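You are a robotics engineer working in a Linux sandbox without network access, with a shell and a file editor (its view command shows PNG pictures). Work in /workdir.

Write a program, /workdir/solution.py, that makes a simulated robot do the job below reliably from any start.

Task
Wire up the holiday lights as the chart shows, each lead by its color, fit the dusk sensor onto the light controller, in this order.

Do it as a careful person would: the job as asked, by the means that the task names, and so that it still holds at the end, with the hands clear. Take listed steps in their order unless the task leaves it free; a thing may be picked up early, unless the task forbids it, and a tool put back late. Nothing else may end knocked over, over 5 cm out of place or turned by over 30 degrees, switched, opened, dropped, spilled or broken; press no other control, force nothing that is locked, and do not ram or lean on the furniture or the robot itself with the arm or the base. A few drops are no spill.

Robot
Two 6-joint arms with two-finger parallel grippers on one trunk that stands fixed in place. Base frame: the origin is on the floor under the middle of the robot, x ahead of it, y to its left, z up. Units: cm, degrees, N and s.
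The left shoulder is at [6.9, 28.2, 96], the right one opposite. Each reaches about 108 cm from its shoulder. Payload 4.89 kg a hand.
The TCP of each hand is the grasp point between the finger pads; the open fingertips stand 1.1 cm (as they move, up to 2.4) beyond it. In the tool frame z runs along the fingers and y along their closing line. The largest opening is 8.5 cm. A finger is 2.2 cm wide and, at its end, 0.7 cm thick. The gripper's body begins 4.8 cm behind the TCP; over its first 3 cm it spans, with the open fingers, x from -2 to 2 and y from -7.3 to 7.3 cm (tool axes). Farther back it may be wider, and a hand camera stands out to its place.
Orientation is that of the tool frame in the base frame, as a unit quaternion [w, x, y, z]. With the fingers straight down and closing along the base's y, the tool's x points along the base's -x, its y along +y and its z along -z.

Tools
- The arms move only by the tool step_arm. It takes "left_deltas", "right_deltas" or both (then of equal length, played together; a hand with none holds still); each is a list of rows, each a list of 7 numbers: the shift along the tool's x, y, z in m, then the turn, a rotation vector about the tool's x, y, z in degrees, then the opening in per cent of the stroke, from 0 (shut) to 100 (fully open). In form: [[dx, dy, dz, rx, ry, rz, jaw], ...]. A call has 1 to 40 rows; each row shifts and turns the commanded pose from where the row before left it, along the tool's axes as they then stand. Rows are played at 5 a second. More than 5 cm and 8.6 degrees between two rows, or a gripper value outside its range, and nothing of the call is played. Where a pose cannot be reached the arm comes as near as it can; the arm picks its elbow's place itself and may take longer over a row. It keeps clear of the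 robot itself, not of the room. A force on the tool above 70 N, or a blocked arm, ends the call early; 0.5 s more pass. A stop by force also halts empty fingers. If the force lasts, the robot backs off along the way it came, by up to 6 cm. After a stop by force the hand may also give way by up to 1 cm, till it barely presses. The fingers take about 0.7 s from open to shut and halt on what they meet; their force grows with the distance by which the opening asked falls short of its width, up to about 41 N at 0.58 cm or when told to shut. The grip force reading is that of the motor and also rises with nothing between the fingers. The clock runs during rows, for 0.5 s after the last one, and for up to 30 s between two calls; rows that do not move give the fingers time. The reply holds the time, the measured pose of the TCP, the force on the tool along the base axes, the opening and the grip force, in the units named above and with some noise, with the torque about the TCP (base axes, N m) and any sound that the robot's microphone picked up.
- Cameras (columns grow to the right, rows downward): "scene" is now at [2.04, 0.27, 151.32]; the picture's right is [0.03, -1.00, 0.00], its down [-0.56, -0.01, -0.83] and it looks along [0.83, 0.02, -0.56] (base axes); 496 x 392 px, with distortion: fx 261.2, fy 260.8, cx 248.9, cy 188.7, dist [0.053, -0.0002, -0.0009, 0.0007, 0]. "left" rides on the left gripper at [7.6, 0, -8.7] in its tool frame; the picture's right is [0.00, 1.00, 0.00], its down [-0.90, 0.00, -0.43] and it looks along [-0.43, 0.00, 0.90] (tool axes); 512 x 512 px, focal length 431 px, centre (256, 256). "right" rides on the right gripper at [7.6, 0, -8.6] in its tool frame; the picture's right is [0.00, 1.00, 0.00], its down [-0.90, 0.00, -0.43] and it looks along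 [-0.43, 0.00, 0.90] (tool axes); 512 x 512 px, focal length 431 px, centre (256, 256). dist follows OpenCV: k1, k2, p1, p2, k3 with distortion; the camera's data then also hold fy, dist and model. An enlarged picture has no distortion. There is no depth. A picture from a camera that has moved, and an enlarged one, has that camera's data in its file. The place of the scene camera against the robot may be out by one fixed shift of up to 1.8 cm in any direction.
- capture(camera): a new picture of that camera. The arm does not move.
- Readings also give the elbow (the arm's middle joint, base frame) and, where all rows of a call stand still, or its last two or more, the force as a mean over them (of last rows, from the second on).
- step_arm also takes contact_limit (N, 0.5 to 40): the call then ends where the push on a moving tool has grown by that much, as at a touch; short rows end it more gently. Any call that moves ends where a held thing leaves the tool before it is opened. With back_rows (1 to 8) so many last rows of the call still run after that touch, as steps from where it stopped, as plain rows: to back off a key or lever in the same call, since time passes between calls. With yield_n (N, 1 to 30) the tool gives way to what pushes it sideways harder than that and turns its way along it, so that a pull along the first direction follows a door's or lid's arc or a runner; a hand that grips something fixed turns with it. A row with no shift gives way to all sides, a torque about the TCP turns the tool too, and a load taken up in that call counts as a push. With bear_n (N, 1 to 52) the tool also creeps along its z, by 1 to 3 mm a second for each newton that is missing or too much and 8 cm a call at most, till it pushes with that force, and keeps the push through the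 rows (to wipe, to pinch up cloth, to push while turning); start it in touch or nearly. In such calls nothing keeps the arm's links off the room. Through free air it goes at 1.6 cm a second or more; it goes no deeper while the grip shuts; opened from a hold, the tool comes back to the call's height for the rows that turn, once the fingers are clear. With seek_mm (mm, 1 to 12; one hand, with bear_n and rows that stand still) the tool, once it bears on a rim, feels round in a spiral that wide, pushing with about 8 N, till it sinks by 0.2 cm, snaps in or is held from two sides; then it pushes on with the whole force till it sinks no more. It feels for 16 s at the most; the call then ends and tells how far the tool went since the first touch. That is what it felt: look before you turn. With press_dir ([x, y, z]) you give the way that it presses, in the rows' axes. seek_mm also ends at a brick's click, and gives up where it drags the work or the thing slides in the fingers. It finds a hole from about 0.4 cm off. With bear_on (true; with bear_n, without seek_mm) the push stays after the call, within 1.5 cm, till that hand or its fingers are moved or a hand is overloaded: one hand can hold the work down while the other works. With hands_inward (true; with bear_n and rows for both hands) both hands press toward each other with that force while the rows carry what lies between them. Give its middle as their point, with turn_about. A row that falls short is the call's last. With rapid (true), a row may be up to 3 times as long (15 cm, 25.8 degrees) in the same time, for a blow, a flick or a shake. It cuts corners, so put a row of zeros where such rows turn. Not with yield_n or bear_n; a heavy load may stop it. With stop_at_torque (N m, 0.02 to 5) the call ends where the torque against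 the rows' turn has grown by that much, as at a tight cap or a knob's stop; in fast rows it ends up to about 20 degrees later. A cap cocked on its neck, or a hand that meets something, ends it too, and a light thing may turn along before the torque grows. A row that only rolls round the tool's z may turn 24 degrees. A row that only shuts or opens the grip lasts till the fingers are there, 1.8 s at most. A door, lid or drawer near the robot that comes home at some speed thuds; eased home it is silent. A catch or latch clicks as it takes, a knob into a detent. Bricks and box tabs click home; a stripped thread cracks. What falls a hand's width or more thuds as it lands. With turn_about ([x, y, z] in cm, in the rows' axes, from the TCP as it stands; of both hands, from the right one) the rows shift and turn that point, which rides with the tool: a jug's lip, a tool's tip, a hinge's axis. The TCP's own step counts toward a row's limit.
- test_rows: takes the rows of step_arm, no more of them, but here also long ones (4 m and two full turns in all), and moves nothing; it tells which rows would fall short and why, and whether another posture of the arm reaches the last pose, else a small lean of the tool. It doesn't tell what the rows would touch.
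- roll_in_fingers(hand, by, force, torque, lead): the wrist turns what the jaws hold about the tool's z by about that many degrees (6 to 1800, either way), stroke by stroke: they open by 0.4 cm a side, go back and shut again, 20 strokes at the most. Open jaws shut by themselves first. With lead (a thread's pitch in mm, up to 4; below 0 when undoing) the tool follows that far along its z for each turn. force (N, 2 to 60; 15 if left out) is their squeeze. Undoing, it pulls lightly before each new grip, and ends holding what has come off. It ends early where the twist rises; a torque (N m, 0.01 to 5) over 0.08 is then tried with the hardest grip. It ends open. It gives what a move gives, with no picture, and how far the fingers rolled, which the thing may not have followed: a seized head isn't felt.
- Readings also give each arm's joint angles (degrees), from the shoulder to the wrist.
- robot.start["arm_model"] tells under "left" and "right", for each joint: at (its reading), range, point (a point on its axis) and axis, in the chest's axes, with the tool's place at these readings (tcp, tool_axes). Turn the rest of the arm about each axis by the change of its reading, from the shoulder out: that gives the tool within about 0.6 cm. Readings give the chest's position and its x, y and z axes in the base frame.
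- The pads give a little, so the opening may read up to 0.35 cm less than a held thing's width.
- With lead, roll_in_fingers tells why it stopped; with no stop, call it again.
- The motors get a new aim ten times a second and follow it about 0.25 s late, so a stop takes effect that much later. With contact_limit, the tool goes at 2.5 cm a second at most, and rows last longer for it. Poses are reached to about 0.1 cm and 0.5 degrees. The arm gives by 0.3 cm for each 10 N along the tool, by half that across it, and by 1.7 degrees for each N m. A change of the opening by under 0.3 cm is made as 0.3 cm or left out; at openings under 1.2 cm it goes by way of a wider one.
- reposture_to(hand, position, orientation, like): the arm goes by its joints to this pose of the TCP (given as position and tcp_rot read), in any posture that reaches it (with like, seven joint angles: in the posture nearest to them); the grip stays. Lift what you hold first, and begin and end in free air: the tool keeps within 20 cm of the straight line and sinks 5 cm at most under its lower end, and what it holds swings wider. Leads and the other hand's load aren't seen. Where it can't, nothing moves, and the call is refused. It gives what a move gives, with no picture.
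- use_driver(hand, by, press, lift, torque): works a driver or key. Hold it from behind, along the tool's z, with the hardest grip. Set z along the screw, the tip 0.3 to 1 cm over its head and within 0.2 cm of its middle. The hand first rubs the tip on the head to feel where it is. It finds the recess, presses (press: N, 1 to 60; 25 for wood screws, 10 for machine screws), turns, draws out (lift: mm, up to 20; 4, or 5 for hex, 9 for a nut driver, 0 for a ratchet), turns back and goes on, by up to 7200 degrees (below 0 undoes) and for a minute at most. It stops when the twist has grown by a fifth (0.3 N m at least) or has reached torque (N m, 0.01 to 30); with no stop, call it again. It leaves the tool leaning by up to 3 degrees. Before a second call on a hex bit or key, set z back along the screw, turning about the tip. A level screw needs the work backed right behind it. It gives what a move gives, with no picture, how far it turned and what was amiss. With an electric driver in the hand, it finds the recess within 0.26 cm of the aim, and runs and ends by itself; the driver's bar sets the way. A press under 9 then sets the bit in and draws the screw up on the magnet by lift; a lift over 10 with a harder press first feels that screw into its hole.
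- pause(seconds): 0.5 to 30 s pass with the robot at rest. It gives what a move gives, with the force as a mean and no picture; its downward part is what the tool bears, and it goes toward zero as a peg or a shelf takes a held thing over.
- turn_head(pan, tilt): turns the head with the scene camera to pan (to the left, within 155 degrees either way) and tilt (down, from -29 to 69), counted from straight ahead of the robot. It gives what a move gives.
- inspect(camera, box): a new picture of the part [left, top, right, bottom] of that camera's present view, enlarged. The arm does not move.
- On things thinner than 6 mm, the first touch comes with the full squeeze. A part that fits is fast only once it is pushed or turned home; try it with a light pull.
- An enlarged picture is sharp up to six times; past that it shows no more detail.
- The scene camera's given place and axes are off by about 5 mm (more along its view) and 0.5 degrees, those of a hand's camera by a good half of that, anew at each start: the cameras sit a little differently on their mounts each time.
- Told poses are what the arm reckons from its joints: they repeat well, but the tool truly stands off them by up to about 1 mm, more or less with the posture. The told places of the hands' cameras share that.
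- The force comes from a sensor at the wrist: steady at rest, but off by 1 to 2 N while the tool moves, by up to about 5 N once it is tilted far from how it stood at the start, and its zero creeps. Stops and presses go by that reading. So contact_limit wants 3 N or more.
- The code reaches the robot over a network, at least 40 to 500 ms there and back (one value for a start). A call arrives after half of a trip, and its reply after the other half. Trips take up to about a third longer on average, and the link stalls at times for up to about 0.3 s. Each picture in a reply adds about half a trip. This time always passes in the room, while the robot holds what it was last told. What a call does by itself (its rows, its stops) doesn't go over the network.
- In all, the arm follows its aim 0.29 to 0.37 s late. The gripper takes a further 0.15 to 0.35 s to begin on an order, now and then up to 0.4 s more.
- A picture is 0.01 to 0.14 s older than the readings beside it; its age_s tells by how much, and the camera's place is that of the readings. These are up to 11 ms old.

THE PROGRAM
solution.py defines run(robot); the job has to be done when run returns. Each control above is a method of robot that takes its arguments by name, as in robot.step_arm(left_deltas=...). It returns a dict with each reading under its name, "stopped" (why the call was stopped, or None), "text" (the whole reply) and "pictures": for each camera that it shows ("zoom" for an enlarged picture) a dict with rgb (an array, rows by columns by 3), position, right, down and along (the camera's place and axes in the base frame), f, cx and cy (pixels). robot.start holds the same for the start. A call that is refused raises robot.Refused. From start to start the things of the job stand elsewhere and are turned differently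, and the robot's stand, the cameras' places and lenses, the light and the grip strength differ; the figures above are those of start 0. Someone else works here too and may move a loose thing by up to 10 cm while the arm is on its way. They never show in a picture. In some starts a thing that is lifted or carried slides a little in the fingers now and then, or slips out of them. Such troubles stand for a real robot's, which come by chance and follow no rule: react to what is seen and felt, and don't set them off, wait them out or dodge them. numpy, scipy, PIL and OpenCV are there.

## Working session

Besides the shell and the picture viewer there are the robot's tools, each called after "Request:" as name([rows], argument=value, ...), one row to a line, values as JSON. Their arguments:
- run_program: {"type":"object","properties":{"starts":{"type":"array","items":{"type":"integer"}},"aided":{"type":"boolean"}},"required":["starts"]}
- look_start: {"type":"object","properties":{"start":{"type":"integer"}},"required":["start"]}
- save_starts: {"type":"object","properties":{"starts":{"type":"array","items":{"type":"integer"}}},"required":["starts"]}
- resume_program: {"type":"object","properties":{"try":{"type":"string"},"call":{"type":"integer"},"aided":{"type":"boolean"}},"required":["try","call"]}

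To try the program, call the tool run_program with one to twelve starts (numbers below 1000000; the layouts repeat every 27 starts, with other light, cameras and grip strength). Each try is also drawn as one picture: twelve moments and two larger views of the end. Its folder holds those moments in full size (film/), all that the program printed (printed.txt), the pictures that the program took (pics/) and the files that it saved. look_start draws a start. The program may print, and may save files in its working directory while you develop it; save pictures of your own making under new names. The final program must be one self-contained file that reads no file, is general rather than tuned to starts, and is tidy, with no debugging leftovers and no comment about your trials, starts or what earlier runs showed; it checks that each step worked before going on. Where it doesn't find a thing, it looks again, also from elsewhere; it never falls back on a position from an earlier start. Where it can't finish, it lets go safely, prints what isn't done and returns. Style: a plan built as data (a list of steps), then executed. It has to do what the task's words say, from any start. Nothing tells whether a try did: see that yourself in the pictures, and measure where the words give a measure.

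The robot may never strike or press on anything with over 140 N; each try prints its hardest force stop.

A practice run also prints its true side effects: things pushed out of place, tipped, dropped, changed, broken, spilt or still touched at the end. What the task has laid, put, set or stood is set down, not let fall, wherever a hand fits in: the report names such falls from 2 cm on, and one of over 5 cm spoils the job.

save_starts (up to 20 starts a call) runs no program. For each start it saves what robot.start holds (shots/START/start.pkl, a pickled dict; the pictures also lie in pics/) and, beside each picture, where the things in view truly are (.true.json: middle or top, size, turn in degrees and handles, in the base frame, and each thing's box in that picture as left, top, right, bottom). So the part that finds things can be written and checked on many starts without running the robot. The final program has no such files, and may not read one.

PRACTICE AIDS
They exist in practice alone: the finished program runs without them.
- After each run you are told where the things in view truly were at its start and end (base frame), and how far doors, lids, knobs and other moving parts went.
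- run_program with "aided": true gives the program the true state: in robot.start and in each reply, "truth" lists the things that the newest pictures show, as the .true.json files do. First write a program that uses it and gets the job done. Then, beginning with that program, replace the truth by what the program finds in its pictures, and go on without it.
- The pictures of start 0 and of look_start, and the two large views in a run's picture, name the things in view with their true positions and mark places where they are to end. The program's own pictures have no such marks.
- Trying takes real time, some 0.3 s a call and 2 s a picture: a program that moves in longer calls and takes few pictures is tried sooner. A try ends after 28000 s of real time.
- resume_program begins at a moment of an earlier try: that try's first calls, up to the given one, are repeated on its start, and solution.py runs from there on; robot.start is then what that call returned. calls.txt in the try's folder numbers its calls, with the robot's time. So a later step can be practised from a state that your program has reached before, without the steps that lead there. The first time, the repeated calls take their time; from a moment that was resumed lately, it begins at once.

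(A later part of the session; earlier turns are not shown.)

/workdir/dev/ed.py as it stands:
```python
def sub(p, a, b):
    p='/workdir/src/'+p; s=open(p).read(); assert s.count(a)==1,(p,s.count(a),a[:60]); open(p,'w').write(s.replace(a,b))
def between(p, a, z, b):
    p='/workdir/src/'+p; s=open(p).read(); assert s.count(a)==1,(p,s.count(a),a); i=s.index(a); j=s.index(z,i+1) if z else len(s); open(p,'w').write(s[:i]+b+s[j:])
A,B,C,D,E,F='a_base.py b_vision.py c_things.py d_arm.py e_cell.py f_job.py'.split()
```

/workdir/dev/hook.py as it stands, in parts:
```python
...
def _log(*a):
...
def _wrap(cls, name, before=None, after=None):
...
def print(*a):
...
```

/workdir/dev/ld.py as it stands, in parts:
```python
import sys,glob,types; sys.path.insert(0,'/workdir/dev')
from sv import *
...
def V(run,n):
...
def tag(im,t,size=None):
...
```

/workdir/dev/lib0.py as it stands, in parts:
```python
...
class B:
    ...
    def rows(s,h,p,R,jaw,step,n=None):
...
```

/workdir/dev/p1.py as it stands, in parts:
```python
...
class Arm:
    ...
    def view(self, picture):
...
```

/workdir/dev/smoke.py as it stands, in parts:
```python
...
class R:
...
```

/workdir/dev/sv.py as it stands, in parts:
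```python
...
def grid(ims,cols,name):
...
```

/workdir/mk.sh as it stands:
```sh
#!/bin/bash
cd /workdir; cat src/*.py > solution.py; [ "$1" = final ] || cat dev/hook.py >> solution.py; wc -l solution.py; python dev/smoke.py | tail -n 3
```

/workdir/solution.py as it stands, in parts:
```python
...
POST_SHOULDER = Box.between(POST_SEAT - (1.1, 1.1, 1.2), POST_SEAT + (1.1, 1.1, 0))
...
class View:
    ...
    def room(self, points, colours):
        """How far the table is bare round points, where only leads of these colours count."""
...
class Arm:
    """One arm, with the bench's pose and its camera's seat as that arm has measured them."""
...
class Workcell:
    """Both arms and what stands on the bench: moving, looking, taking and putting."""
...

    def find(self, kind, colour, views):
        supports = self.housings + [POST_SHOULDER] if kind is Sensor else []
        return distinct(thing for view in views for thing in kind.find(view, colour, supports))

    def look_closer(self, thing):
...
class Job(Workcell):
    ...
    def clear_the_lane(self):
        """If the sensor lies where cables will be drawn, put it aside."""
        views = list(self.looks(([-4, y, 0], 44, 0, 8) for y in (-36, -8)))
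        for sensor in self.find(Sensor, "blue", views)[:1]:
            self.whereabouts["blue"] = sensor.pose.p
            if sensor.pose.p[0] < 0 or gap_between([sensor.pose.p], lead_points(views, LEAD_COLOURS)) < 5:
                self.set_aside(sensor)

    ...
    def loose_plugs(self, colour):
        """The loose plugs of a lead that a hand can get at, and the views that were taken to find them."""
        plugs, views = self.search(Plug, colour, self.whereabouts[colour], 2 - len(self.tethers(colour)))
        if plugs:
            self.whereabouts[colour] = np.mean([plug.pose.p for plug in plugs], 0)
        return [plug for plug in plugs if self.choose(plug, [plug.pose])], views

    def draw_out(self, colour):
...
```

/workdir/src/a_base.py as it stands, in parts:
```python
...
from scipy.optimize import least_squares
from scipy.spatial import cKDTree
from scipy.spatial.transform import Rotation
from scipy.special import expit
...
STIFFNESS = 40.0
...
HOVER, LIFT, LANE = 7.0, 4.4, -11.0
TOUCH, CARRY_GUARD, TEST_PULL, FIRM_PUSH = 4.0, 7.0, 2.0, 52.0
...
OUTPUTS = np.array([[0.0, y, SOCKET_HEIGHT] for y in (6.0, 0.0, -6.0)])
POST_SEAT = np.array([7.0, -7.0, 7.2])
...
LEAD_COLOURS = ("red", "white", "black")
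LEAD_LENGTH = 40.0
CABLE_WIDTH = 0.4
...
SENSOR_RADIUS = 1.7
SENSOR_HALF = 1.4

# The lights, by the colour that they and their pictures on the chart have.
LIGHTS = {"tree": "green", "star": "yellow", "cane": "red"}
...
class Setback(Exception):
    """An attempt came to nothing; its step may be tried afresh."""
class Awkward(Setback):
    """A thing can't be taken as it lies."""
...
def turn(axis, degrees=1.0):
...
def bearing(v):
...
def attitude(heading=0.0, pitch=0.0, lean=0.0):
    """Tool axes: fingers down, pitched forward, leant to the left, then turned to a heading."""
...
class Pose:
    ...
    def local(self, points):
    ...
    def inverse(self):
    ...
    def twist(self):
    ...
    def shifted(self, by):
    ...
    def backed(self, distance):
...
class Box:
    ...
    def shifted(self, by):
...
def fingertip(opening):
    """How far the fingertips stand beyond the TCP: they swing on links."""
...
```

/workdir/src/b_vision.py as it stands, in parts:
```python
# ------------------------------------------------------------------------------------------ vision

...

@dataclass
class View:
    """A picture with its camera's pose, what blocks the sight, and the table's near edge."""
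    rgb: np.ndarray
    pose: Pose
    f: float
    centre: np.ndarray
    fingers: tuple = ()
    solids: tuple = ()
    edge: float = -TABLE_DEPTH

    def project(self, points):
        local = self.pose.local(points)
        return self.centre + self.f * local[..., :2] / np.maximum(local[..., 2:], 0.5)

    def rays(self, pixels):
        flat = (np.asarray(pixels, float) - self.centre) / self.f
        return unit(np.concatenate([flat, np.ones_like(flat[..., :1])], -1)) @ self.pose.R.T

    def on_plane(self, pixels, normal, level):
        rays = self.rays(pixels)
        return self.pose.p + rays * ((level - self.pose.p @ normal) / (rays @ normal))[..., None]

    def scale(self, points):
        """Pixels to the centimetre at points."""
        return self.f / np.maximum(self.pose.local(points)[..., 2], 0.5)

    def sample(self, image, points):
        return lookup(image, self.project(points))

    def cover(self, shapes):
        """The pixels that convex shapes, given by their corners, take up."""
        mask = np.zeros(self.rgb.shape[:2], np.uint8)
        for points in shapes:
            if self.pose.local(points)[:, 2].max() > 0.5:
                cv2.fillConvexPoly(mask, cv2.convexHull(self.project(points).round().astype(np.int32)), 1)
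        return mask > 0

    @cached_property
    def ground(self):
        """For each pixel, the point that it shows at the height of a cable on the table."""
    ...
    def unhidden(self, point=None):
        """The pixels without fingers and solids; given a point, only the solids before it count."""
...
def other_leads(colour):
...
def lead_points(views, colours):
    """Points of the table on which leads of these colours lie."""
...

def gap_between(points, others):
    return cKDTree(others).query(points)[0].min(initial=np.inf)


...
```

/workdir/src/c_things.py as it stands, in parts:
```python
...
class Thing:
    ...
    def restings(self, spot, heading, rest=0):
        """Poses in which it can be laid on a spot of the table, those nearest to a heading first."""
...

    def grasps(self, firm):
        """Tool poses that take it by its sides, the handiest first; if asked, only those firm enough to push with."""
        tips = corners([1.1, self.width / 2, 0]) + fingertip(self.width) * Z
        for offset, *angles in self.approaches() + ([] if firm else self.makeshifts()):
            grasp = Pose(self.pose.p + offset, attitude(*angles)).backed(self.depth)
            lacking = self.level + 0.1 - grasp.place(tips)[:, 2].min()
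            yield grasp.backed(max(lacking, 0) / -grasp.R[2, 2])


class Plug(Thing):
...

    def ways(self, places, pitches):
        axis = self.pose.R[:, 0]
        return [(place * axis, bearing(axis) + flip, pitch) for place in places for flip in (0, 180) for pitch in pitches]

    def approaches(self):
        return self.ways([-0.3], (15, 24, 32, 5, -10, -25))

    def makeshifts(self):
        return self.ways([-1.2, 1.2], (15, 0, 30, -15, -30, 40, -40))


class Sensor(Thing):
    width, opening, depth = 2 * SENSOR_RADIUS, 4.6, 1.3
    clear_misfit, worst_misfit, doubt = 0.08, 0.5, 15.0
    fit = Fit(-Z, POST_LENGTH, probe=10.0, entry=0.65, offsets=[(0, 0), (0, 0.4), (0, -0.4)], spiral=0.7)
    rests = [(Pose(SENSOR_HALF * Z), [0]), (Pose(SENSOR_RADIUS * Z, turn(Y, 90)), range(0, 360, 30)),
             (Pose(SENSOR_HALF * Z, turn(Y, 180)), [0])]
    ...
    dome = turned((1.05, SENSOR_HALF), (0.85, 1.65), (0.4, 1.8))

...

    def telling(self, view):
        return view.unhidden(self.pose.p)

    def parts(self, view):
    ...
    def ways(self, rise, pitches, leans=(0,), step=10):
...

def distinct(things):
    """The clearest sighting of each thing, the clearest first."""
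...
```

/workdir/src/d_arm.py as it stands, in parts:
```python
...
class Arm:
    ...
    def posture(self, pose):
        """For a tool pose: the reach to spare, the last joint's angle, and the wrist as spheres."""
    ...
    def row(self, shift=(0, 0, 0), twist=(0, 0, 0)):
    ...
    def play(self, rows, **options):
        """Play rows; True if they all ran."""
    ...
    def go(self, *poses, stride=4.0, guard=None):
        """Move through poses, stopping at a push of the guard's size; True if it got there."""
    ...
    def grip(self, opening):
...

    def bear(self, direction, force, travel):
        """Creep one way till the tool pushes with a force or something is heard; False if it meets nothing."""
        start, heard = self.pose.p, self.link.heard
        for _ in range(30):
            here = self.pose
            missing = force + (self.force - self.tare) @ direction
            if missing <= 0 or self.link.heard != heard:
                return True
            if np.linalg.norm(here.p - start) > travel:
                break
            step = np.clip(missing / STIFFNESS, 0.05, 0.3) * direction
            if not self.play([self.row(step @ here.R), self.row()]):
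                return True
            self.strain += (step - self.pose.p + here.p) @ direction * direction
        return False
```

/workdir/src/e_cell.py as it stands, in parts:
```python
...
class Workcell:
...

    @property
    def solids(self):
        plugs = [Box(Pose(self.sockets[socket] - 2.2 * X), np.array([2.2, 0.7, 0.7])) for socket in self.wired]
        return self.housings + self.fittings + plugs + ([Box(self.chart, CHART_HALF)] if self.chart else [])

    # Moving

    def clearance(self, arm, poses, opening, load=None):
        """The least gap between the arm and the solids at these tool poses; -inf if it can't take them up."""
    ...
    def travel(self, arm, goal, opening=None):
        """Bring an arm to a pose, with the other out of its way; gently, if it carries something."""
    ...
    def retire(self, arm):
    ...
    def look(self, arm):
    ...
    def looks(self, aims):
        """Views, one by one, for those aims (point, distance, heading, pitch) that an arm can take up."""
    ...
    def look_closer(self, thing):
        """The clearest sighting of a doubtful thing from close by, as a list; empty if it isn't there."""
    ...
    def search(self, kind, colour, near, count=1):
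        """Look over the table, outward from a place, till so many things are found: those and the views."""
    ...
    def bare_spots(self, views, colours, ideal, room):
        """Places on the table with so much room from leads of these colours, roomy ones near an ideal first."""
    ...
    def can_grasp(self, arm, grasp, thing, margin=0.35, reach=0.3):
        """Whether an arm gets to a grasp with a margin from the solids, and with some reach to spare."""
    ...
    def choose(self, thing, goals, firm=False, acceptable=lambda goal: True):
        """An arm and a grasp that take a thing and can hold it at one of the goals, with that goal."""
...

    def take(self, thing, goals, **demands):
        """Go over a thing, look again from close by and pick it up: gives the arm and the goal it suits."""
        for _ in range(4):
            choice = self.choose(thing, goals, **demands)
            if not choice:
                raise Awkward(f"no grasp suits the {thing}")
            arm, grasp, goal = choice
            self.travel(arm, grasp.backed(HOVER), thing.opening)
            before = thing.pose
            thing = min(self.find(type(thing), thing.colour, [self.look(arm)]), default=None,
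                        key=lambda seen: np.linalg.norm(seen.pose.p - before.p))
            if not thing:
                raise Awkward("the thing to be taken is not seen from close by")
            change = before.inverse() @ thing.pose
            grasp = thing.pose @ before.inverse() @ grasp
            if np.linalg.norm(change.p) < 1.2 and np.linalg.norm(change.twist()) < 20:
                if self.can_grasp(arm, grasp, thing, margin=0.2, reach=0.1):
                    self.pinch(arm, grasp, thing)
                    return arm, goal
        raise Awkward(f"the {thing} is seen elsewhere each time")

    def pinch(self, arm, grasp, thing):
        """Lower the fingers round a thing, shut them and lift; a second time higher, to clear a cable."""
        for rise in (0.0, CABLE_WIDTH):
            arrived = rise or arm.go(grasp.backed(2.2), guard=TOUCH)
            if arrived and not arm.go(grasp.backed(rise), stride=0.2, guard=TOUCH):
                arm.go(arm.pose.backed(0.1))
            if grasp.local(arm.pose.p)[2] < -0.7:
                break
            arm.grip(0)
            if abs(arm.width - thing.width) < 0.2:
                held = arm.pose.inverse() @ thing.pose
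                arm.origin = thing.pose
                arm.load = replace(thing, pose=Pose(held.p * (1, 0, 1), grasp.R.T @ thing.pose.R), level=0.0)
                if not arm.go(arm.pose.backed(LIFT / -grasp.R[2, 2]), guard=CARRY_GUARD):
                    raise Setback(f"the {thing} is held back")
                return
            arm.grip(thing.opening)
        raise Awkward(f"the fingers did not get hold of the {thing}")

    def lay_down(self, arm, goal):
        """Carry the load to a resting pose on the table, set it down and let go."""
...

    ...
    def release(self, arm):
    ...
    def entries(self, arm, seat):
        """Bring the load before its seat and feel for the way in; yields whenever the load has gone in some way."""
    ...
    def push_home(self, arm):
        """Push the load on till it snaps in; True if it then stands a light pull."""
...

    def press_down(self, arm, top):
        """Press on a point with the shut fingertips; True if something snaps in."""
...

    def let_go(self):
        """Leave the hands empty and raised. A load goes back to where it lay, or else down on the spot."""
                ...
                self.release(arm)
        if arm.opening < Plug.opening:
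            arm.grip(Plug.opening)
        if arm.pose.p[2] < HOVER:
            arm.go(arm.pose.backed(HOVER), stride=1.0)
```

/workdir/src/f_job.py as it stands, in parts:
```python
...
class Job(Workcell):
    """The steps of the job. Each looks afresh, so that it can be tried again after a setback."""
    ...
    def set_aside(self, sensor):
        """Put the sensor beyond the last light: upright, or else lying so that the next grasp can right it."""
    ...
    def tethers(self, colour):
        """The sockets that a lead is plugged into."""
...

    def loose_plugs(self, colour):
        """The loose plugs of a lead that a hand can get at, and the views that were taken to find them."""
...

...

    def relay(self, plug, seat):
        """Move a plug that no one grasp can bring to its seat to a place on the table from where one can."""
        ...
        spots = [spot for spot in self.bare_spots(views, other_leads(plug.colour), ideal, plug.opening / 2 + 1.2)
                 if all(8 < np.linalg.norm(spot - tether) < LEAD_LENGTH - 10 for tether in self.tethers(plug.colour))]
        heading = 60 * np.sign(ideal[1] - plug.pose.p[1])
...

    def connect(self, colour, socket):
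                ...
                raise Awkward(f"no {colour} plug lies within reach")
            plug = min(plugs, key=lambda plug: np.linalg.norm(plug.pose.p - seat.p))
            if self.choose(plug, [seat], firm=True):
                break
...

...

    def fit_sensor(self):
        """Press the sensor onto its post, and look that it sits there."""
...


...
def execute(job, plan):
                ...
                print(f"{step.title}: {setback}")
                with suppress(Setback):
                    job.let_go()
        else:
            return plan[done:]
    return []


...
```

View /workdir/pics/a.png

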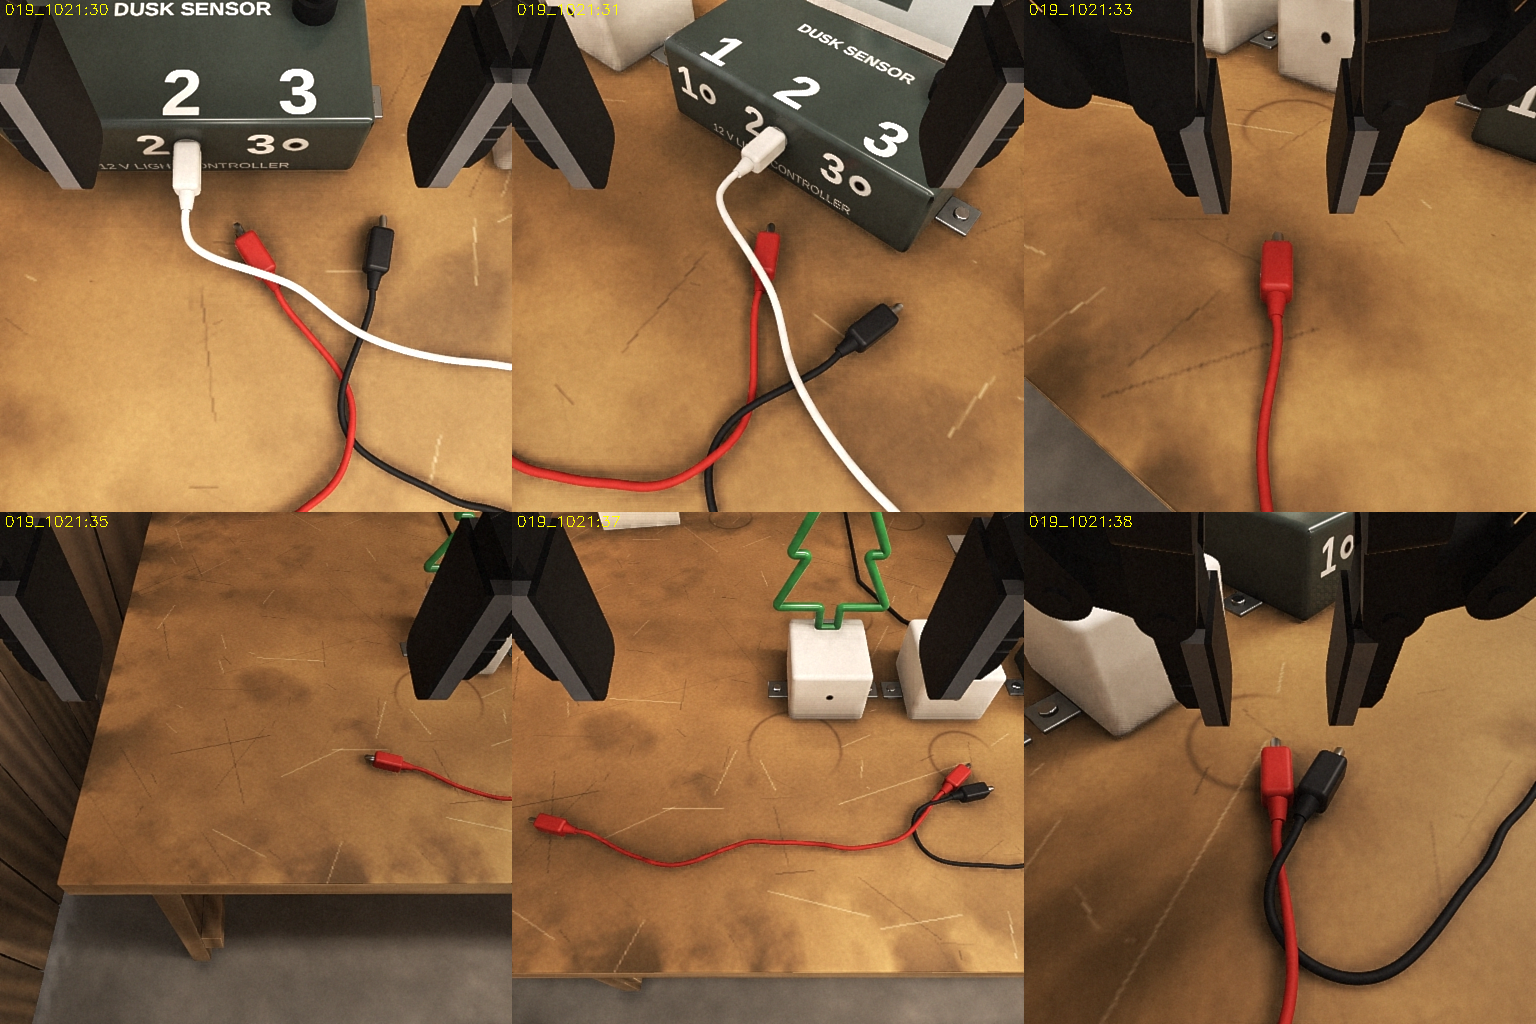

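```bash
cd /workdir && cp -r src /tmp/src_019 && cd dev && cat > /tmp/e1.py <<'EOF'
from ed import *
# --- cable
sub(C,'''class Sensor(Thing):''','''class Cable(Thing):
    """A short stretch of a lead, with x along it."""
    width, opening, depth = CABLE_WIDTH, 2.0, 2.2
    rests = [(Pose(CABLE_WIDTH / 2 * Z), [0])]

    @classmethod
    def find(cls, view, colour, supports=()):
        """The stretches that are straight and have nothing beside them."""
        leads = cKDTree(lead_points([view], LEAD_COLOURS))
        found = []
        for near in leads.query_ball_point(lead_points([view], [colour])[::20], 2.0):
            if len(near) > 20:
                spreads, axes = np.linalg.eigh(np.cov(leads.data[near].T))
                pose = Pose(leads.data[near].mean(0), turn(Z, (bearing(axes[:, 2]) + 45) % 180 - 45))
                found.append(cls(colour, pose, misfit=spreads[1] / spreads[2]))
        return distinct(stretch for stretch in found if stretch.misfit < 0.035)

    def approaches(self):
        return self.along([0.0], (15, 0, 30, -15, 40))

    def makeshifts(self):
        return []


class Sensor(Thing):''')
sub(C,'''    def ways(self, places, pitches):
        axis = self.pose.R[:, 0]
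        return [(place * axis, bearing(axis) + flip, pitch) for place in places for flip in (0, 180) for pitch in pitches]

    def approaches(self):
        return self.ways([-0.3], (15, 24, 32, 5, -10, -25))

    def makeshifts(self):
        return self.ways([-1.2, 1.2], (15, 0, 30, -15, -30, 40, -40))
''','''    def approaches(self):
        return self.along([-0.3], (15, 24, 32, 5, -10, -25))

    def makeshifts(self):
        return self.along([-1.2, 1.2], (15, 0, 30, -15, -30, 40, -40))
''')
sub(C,'''    def grasps(self, firm):''','''    def along(self, places, pitches):
        """Approaches (offset, heading, pitch) with the fingers on either side of its x axis."""
        axis = self.pose.R[:, 0]
        return [(place * axis, bearing(axis) + flip, pitch)
                for place, flip, pitch in itertools.product(places, (0, 180), pitches)]

    def grasps(self, firm):''')
# --- straight push
between(D,'    def bear(self',None,'''    def bear(self, direction, force, travel):
        """Creep one way, giving way to the sides, till the tool pushes with a force or something is heard.

        False if it goes the whole travel without that.
        """
        start, heard = self.pose.p, self.link.heard
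        for _ in range(30):
            here, felt = self.pose, self.force - self.tare
            missing = force + felt @ direction
            if missing <= 0 or self.link.heard != heard:
                return True
            if np.linalg.norm(here.p - start) > travel:
                break
            aside = felt - felt @ direction * direction
            step = np.clip(missing / STIFFNESS, 0.05, 0.3) * direction + 0.4 * aside / STIFFNESS
            if not self.play([self.row(step @ here.R), self.row()]):
                return True
            self.strain += step - (self.pose.p - here.p)
        return False


''')
# --- take, pinch, sweep
between(E,'    def take(self','    def lay_down','''    def take(self, thing, goals, **demands):
        """Go over a thing, look again from close by and pick it up: gives the arm and the goal it suits."""
        for end in (1, -1, 1, -1):
            choice = self.choose(thing, goals, **demands)
            if not choice:
                raise Awkward(f"no grasp suits the {thing}")
            arm, grasp, goal = choice
            self.travel(arm, grasp.backed(HOVER), thing.opening)
            sightings = self.find(type(thing), thing.colour, [self.look(arm)])
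            if not sightings:
                raise Awkward(f"the {thing} is not seen from close by")
            before = thing.pose
            thing = nearest(sightings, before.p)
            change = before.inverse() @ thing.pose
            grasp = thing.pose @ before.inverse() @ grasp
            unmoved = np.linalg.norm(change.p) < 1.2 and np.linalg.norm(change.twist()) < 20
            if unmoved and self.can_grasp(arm, grasp, thing, margin=0.2, reach=0.1):
                if self.pinch(arm, grasp, thing):
                    return arm, goal
                self.sweep(arm, grasp, thing, end)
        raise Awkward(f"the fingers did not get hold of the {thing}")

    def pinch(self, arm, grasp, thing):
        """Lower the fingers round a thing, shut them and lift; a second time higher, to clear a cable."""
        for rise in (0.0, CABLE_WIDTH):
            arrived = rise or arm.go(grasp.backed(2.2), guard=TOUCH)
            if arrived and not arm.go(grasp.backed(rise), stride=0.2, guard=TOUCH):
                arm.go(arm.pose.backed(0.1))
            if grasp.local(arm.pose.p)[2] < -0.7:
                break
            arm.grip(0)
            if abs(arm.width - thing.width) < 0.2:
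                held = arm.pose.inverse() @ thing.pose
                arm.origin = thing.pose
                arm.load = replace(thing, pose=Pose(held.p * (1, 0, 1), grasp.R.T @ thing.pose.R), level=0.0)
                up = Z if thing.level else grasp.R[:, 2] / grasp.R[2, 2]
                if not arm.go(arm.pose.shifted(LIFT * up), guard=CARRY_GUARD):
                    raise Setback(f"the {thing} is held back")
                return True
            arm.grip(thing.opening)
        arm.go(grasp.backed(LIFT), stride=1.0)
        return False

    def sweep(self, arm, grasp, thing, end):
        """Run the fingers along both sides of a plug from one end, to push away what lies against it."""
        first, last = (grasp.backed(0.1).shifted(end * far * thing.pose.R[:, 0]) for far in (4.2, -2.0))
        if isinstance(thing, Plug) and self.can_grasp(arm, first, thing) and self.can_grasp(arm, last, thing):
            arm.go(first.backed(LIFT), guard=TOUCH)
            arm.go(first, stride=0.2, guard=TOUCH)
            arm.go(last, stride=0.3, guard=TOUCH)
            arm.go(arm.pose.backed(LIFT), stride=1.0)

''')
between(E,'    def press_down','    def let_go','''    def press_down(self, top):
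        """Press on a point with the shut fingertips; True if something snaps in."""
        for arm, pitch in itertools.product(self.arms, range(0, 41, 5)):
            high, low = (Pose(top + (fingertip(0) + rise) * Z, attitude(0, pitch)) for rise in (2.5, -0.4))
            if arm.posture(high)[0] > 1 and self.clearance(arm, [high, low], 0) > 0.5:
                self.travel(arm, high, 0)
                arm.tare, self.link.heard = arm.force, ""
                if not arm.go(low, stride=0.15, guard=TOUCH):
                    arm.bear(-Z, FIRM_PUSH, 1.0)
                arm.go(high, stride=0.4)
                return "snap" in self.link.heard
        return False

''')
sub(C,'''def distinct(things):''','''def nearest(things, place):
    return min(things, key=lambda thing: np.linalg.norm(thing.pose.p - place))


def distinct(things):''')
# --- job
sub(F,'''            plug = min(plugs, key=lambda plug: np.linalg.norm(plug.pose.p - seat.p))
''','''            plug = nearest(plugs, seat.p)
''')
sub(F,'''    def relay(self, plug, seat):''','''    def tug(self, colour, socket):
        """Drag a lead by the cable near its loose end, so that a plug out of sight or reach comes into the open."""
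        anchor = (self.tethers(colour) or [self.sockets[socket]])[0]
        plugs, views = self.search(Plug, colour, self.whereabouts[colour])
        stretches = [stretch for stretch in self.find(Cable, colour, views) if self.choose(stretch, [stretch.pose])]
        if not stretches:
            raise Setback(f"no stretch of the {colour} lead lies free")
        end = plugs[0].pose.p if plugs else loose_end(lead_points(views, [colour]), anchor)
        stretch = nearest(stretches, end)
        tail = np.linalg.norm(stretch.pose.p - end)
        ideal = np.array([LANE - 4, np.clip(end[1], anchor[1] - 15, anchor[1] + 15), 0])
        views += self.looks([(ideal, 46, 0, 8)])
        spots = [spot for spot in self.bare_spots(views, other_leads(colour), ideal, 2.0)
                 if np.linalg.norm(spot - end) > tail + 8 and self.is_slack(colour, spot, tail)]
        heading = bearing(stretch.pose.R[:, 0])
        self.lay_down(*self.take(stretch, [pose for spot in spots[:20] for pose in stretch.restings(spot, heading)]))
        self.whereabouts[colour] = ideal

    def relay(self, plug, seat):''')
sub(F,'''                 if all(8 < np.linalg.norm(spot - tether) < LEAD_LENGTH - 10 for tether in self.tethers(plug.colour))]''','''                 if self.is_slack(plug.colour, spot)]''')
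sub(F,'''    def loose_plugs(self, colour):''','''    def is_slack(self, colour, spot, tail=0.0):
        """Whether a lead easily gets to a spot with a tail of some length to spare."""
        return all(8 < np.linalg.norm(spot - tether) < LEAD_LENGTH - 10 - tail for tether in self.tethers(colour))

    def loose_plugs(self, colour):''')
sub(B,'''def gap_between(''','''def loose_end(points, anchor):
    """The point of a lead that lies farthest along it from an anchor; a gap is crossed where it is narrowest."""
    points = np.vstack([anchor, np.unique(points.round(), axis=0)])
    return points[np.argmax(dijkstra(minimum_spanning_tree(cdist(points, points)), directed=False, indices=0))]


def gap_between(''')
sub(A,'''from scipy.spatial import cKDTree
''','''from scipy.sparse.csgraph import dijkstra, minimum_spanning_tree
from scipy.spatial import cKDTree
from scipy.spatial.distance import cdist
''')
between(F,'    def fit_sensor','# ------------','''    def locate_sensor(self):
        sensors, _ = self.search(Sensor, "blue", self.whereabouts.get("blue", POST_SEAT - 20 * Y))
        if not sensors:
            raise Setback("the sensor is not seen")
        self.whereabouts["blue"] = sensors[0].pose.p
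        return sensors[0]

    def put_on(self, sensor):
        """Bring the sensor onto its post and push; True if it is fast."""
        seats = [Pose(SENSOR_SEAT, turn(Z, spin)) for spin in sorted(range(-165, 181, 15), key=abs)]
        for _ in range(4):
            if not sensor.on_post and self.choose(sensor, seats, firm=True):
                break
            self.set_aside(sensor)
            sensor = self.locate_sensor()
        arm, seat = self.take(sensor, seats, firm=True)
        if not any(True for _ in self.entries(arm, seat)):
            raise Setback("the sensor did not go onto its post")
        self.whereabouts["blue"] = SENSOR_SEAT
        fast = self.push_home(arm)
        self.release(arm)
        return fast or self.press_down(SENSOR_TOP)

    def fit_sensor(self):
        """Snap the sensor onto its post, and look that it sits there."""
        sensor = self.locate_sensor()
        if not (sensor.on_post and self.press_down(SENSOR_TOP) or self.put_on(sensor)):
            raise Setback("the sensor did not snap on")
        if not any(seen.on_post for seen in self.look_closer(Sensor("blue", Pose(SENSOR_SEAT)))):
            raise Setback("the sensor is not on its post")


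''')
sub(A,'''SENSOR_HALF = 1.4
''','''SENSOR_HALF = 1.4
SENSOR_SEAT, SENSOR_TOP = POST_SEAT + SENSOR_HALF * Z, POST_SEAT + 2 * SENSOR_HALF * Z
''')
sub(C,'''    def telling(self, view):
        return view.unhidden(self.pose.p)
''','''    @property
    def on_post(self):
        return np.linalg.norm(self.pose.p - SENSOR_SEAT) < 1.5

    def telling(self, view):
        return view.unhidden(self.pose.p)
''')
between(F,'@dataclass\nclass Step',None,'''@dataclass
class Step:
    """An action of the job. Its remedy is for things that keep lying awkwardly; an optional step may be left out."""
    title: str
    action: Callable
    arguments: tuple = ()
    tries: int = 3
    remedy: Callable | None = None
    optional: bool = False


PREPARATION = [
    *(Step(f"calibrate the {name} hand", Job.calibrate, (name,)) for name in ("left", "right")),
    Step("survey the bench", Job.survey),
    *(Step(f"measure the {light}'s socket", Job.measure_socket, (light,)) for light in ("star", "cane", "tree")),
    Step("read the chart", Job.study_chart),
]


def plan_from_chart(job):
    """The leads one by one, those that cross the fewest others first, and then the sensor."""
    spans = {colour: sorted(job.sockets[socket][1] for socket in run) for colour, run in job.runs.items()}

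    def awkwardness(colour):
        low, high = spans[colour]
        return sum(a < high and low < b for a, b in spans.values()), high - low

    plan = [Step("put the sensor out of the way", Job.clear_the_lane, tries=5, optional=True)]
    for colour in sorted(job.runs, key=awkwardness):
        plan.append(Step(f"draw the {colour} lead free", Job.draw_out, (colour,), optional=True))
        plan += [Step(f"plug the {colour} lead into {socket}", Job.connect, (colour, socket), 8, Job.tug)
                 for socket in job.runs[colour]]
    return plan + [Step("check the wiring", Job.check_wiring), Step("fit the dusk sensor", Job.fit_sensor, tries=8)]


def attempt(job, step):
    """Try a step till it works or its tries are used up; True if it worked."""
    for tried in range(step.tries):
        try:
            step.action(job, *step.arguments)
            return True
        except Setback as setback:
            print(f"{step.title}: {setback}")
            job.let_go()
            if tried and step.remedy and isinstance(setback, Awkward):
                attempt(job, Step(step.title, step.remedy, step.arguments, tries=1))
    return False


def execute(job, plan):
    """Carry out steps in their order; gives the titles of those that are left undone."""
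    for done, step in enumerate(plan):
        if not attempt(job, step) and not step.optional:
            return [left.title for left in plan[done:] if not left.optional]
    return []


def run(robot):
    job = Job(robot)
    if undone := execute(job, PREPARATION):
        undone += ["wire the lights", "fit the dusk sensor"]
    else:
        undone = execute(job, plan_from_chart(job))
    for arm in job.arms:
        with suppress(Setback):
            job.retire(arm)
    print("Not done: " + "; ".join(undone) if undone else "Done.")
''')
sub(E,'''        if arm.opening < Plug.opening:
            arm.grip(Plug.opening)
        if arm.pose.p[2] < HOVER:
            arm.go(arm.pose.backed(HOVER), stride=1.0)
''','''        with suppress(Setback):
            if arm.opening < Plug.opening:
                arm.grip(Plug.opening)
            if arm.pose.p[2] < HOVER:
                arm.go(arm.pose.backed(HOVER), stride=1.0)
''')
EOF
python /tmp/e1.py 2>&1 || PYTHONPATH=. python /tmp/e1.py; cd ..; ./mk.sh; cat dev/smoke.py
```

```text
Traceback (most recent call last):
  File "/tmp/e1.py", line 1, in <module>
    from ed import *
ModuleNotFoundError: No module named 'ed'
1537 solution.py
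undefined set() unused set()
Not done: calibrate the left hand; calibrate the right hand; survey the bench; m
import runpy,pickle,os,ast,builtins
os.chdir('/tmp')
src=open('/workdir/solution.py').read(); T=ast.parse(src)
st={n.id for n in ast.walk(T) if isinstance(n,ast.Name) and not isinstance(n.ctx,ast.Load)}|{n.name for n in ast.walk(T) if isinstance(n,(ast.FunctionDef,ast.ClassDef,ast.ExceptHandler))}|{n.arg for n in ast.walk(T) if isinstance(n,ast.arg)}|{(n.asname or n.name) for n in ast.walk(T) if isinstance(n,ast.alias)}
ld={n.id for n in ast.walk(T) if isinstance(n,ast.Name) and isinstance(n.ctx,ast.Load)}; at={n.attr for n in ast.walk(T) if isinstance(n,ast.Attribute)}
print('undefined',ld-st-set(dir(builtins)),'unused',{n for n in st-ld-at if n and n[0]!='_'})
class R:
    start=pickle.load(open('/workdir/shots/6/start.pkl','rb'))
    class Refused(Exception): pass
    def __getattr__(s,n): return lambda **k: dict(R.start,stopped=None)
runpy.run_path('/workdir/solution.py')['run'](R())
```

```bash
cd /workdir && cat > /tmp/t7.py <<'EOF'
import sys,time; sys.path.insert(0,'/workdir/dev')
from ld import *
ims=[]
for r,n in (('019_start1021',29),('019_start1021',30),('019_start1021',37),('019_start1021',38),('019_start1015',40),('019_start1015',41)):
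    v=V(r,n); im=v.rgb.copy(); t=time.time()
    for c in LEAD_COLOURS:
        S=Cable.find(v,c)
        for s in S:
            a,b=v.project(s.pose.place([[0,-1,0],[0,1,0]])).astype(int); cv2.line(im,tuple(a),tuple(b),dict(red=(0,255,0),white=(0,0,255),black=(0,255,255))[c],1)
        P=lead_points([v],[c])
        if len(P): cv2.circle(im,tuple(v.project(loose_end(P,OUTPUTS[1])).astype(int)),8,(255,0,255),2)
    print(time.time()-t); ims.append(tag(im,str(n)))
grid(ims,3,'a')
EOF
python /tmp/t7.py
```

```text
0.17681503295898438
0.20940065383911133
0.12690114974975586
0.3510549068450928
0.13350582122802734
0.18434596061706543
```

View /workdir/pics/a.png

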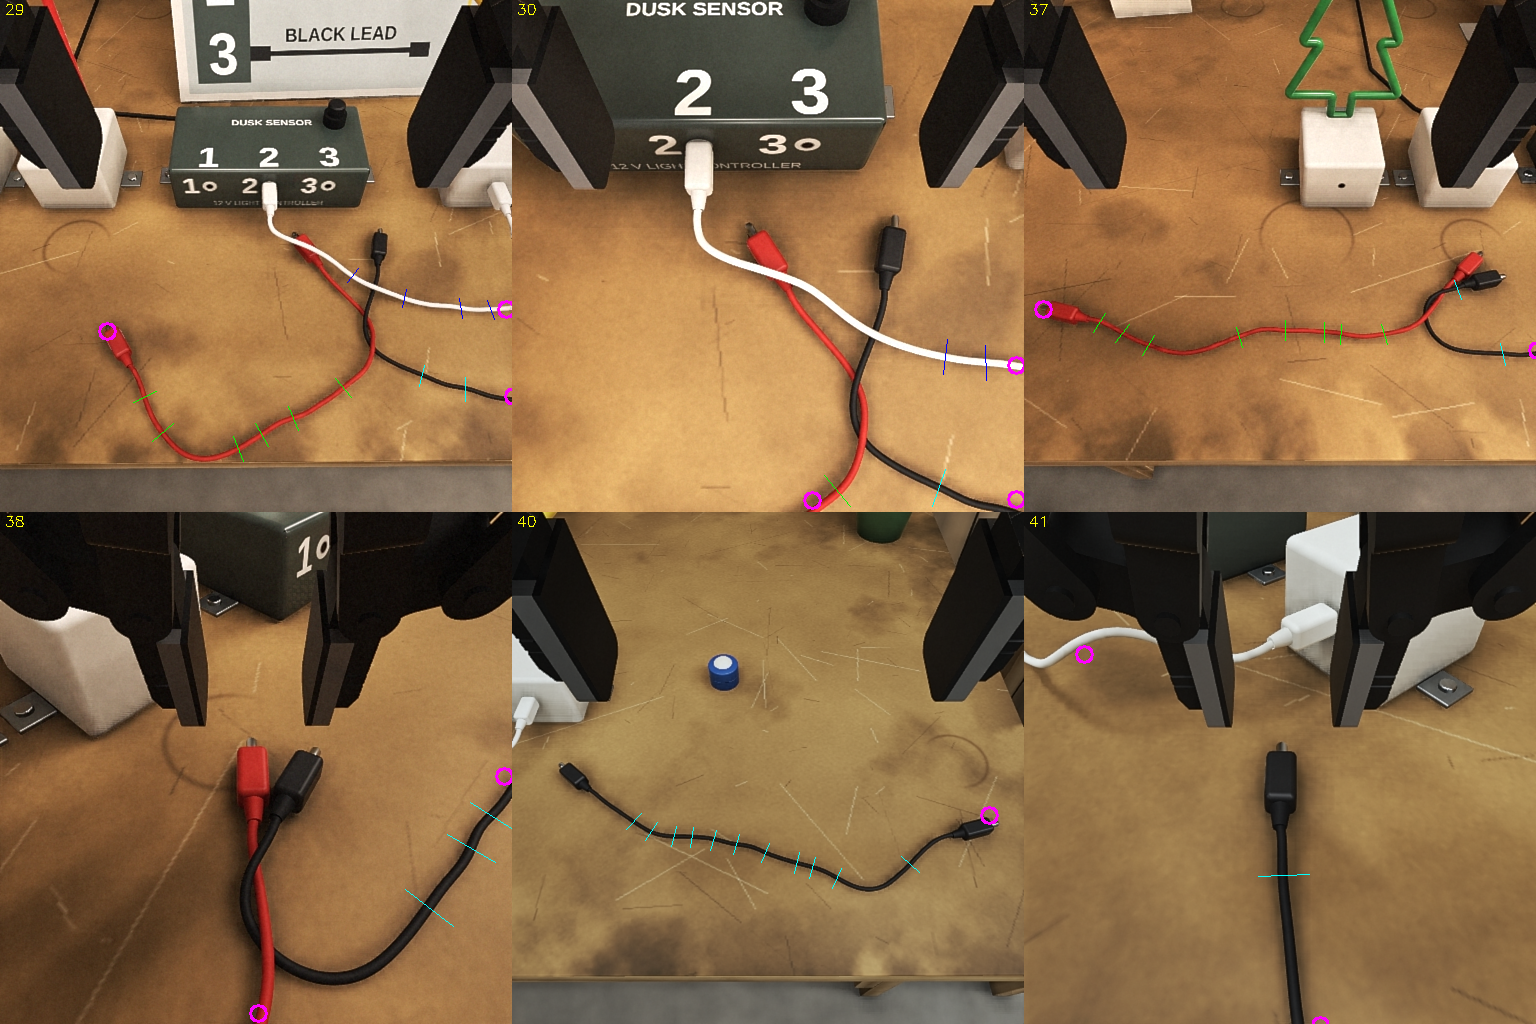

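```bash
cd /workdir/dev && cat > /tmp/e2.py <<'EOF'
from ed import *
between(C,'''        """The stretches that are straight''','''    def approaches(self):
        return self.along([0.0]''','''        """The stretches that are straight and have room for a finger on either side."""
        points = lead_points([view], [colour])
        found = []
        for near in cKDTree(points).query_ball_point(points[::10], 2.0):
            if len(near) > 20:
                spreads, axes = np.linalg.eigh(np.cov(points[near].T))
                pose = Pose(points[near].mean(0), turn(Z, (bearing(axes[:, 2]) + 45) % 180 - 45))
                found.append(cls(colour, pose, misfit=spreads[1] / spreads[2]))
        sides = np.array([stretch.pose.place([1.4 * Y, -1.4 * Y]) for stretch in found])
        rooms = view.room(sides, LEAD_COLOURS).min(1) if found else []
        return [stretch for stretch, room in zip(found, rooms) if stretch.misfit < 0.05 and room > 0.7]

''')
sub(E,'''    def find(self, kind, colour, views):
        supports = self.housings + [POST_SHOULDER] if kind is Sensor else []
        return distinct(thing for view in views for thing in kind.find(view, colour, supports))
''','''    def find(self, kind, colour, views):
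        supports = self.housings + [POST_SHOULDER] if kind is Sensor else []
        return [thing for view in views for thing in kind.find(view, colour, supports)]
''')
sub(F,'''self.find(Sensor, "blue", views)[:1]''','''distinct(self.find(Sensor, "blue", views))[:1]''')
sub(F,'''        stretches = [stretch for stretch in self.find(Cable, colour, views) if self.choose(stretch, [stretch.pose])]
''','''        stretches = self.within_reach(distinct(self.find(Cable, colour, views)))
''')
sub(F,'''        return [plug for plug in plugs if self.choose(plug, [plug.pose])], views
''','''        return self.within_reach(plugs), views
''')
sub(E,'''    def take(self, thing''','''    def within_reach(self, things):
        return [thing for thing in things if self.choose(thing, [thing.pose])]

    def take(self, thing''')
EOF
PYTHONPATH=. python /tmp/e2.py; cd ..; cat > dev/stress.py <<'EOF'

# ---- dev stress: injected faults
_RNG = [None]
def _rng():
    if _RNG[0] is None: _RNG[0] = np.random.default_rng(int(_J[0].link.robot.start['pictures']['scene']['rgb'].sum()))
    return _RNG[0]
_BUDGET = dict(slip=2, tug=1, sensor=1, slide=1)
_connect = Job.connect
def _con(self, colour, socket):
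    if _BUDGET['tug'] and self.tethers(colour) and _rng().random() < 0.4:
        _BUDGET['tug'] -= 1; self.tug(colour, socket)
    _connect(self, colour, socket)
Job.connect = _con
_play = Arm.play
def _pl(self, rows, **o):
    kind = 'sensor' if isinstance(self.load, Sensor) else 'slip'
    if self.load and o.get('contact_limit') == CARRY_GUARD and _BUDGET[kind] and _rng().random() < (0.2 if kind == 'sensor' else 0.06) and (kind != 'sensor' or self.pose.p[2] < 8):
        _BUDGET[kind] -= 1
        n = int(_rng().integers(1, min(len(rows), 3 if kind == 'sensor' else 99)))
        _play(self, rows[:n], **o); _log('SETBACK INJECT slip', self.pose.p)
        load, self.load = self.load, None
        self.grip(load.width + 1.0); self.go(self.pose.backed(2.0)); self.grip(0); self.load = load
        return _play(self, [self.row()])
    return _play(self, rows, **o)
Arm.play = _pl
_entries = Workcell.entries
def _en(self, arm, seat):
    if _BUDGET['slide'] and _rng().random() < 0.2:
        _BUDGET['slide'] -= 1; a = _rng().uniform(0, 6.28); d = 0.5 * np.array([np.cos(a), 0, np.sin(a)])
        arm.load.pose = arm.load.pose.shifted(d); _log('SETBACK INJECT slide', -d)
    return _entries(self, arm, seat)
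Workcell.entries = _en
EOF
cat >> dev/hook.py <<'EOF'
_wrap(Job, 'tug', before=lambda s, *a: _log(' tug', *a))
_wrap(Workcell, 'sweep', before=lambda s, *a: _log('SETBACK sweep'))
EOF
cat > mk.sh <<'EOF'
#!/bin/bash
cd /workdir; cat src/*.py > solution.py; [ "$1" = final ] || cat dev/hook.py >> solution.py; [ "$1" = stress ] && cat dev/stress.py >> solution.py; wc -l solution.py; python dev/smoke.py | tail -n 3 | cut -c1-150
EOF
./mk.sh; python /tmp/t7.py
```

```text
1544 solution.py
undefined set() unused set()
Not done: calibrate the left hand; calibrate the right hand; survey the bench; m
0.19543957710266113
0.2623159885406494
0.13123273849487305
0.4112725257873535
0.11906981468200684
0.24269723892211914
```

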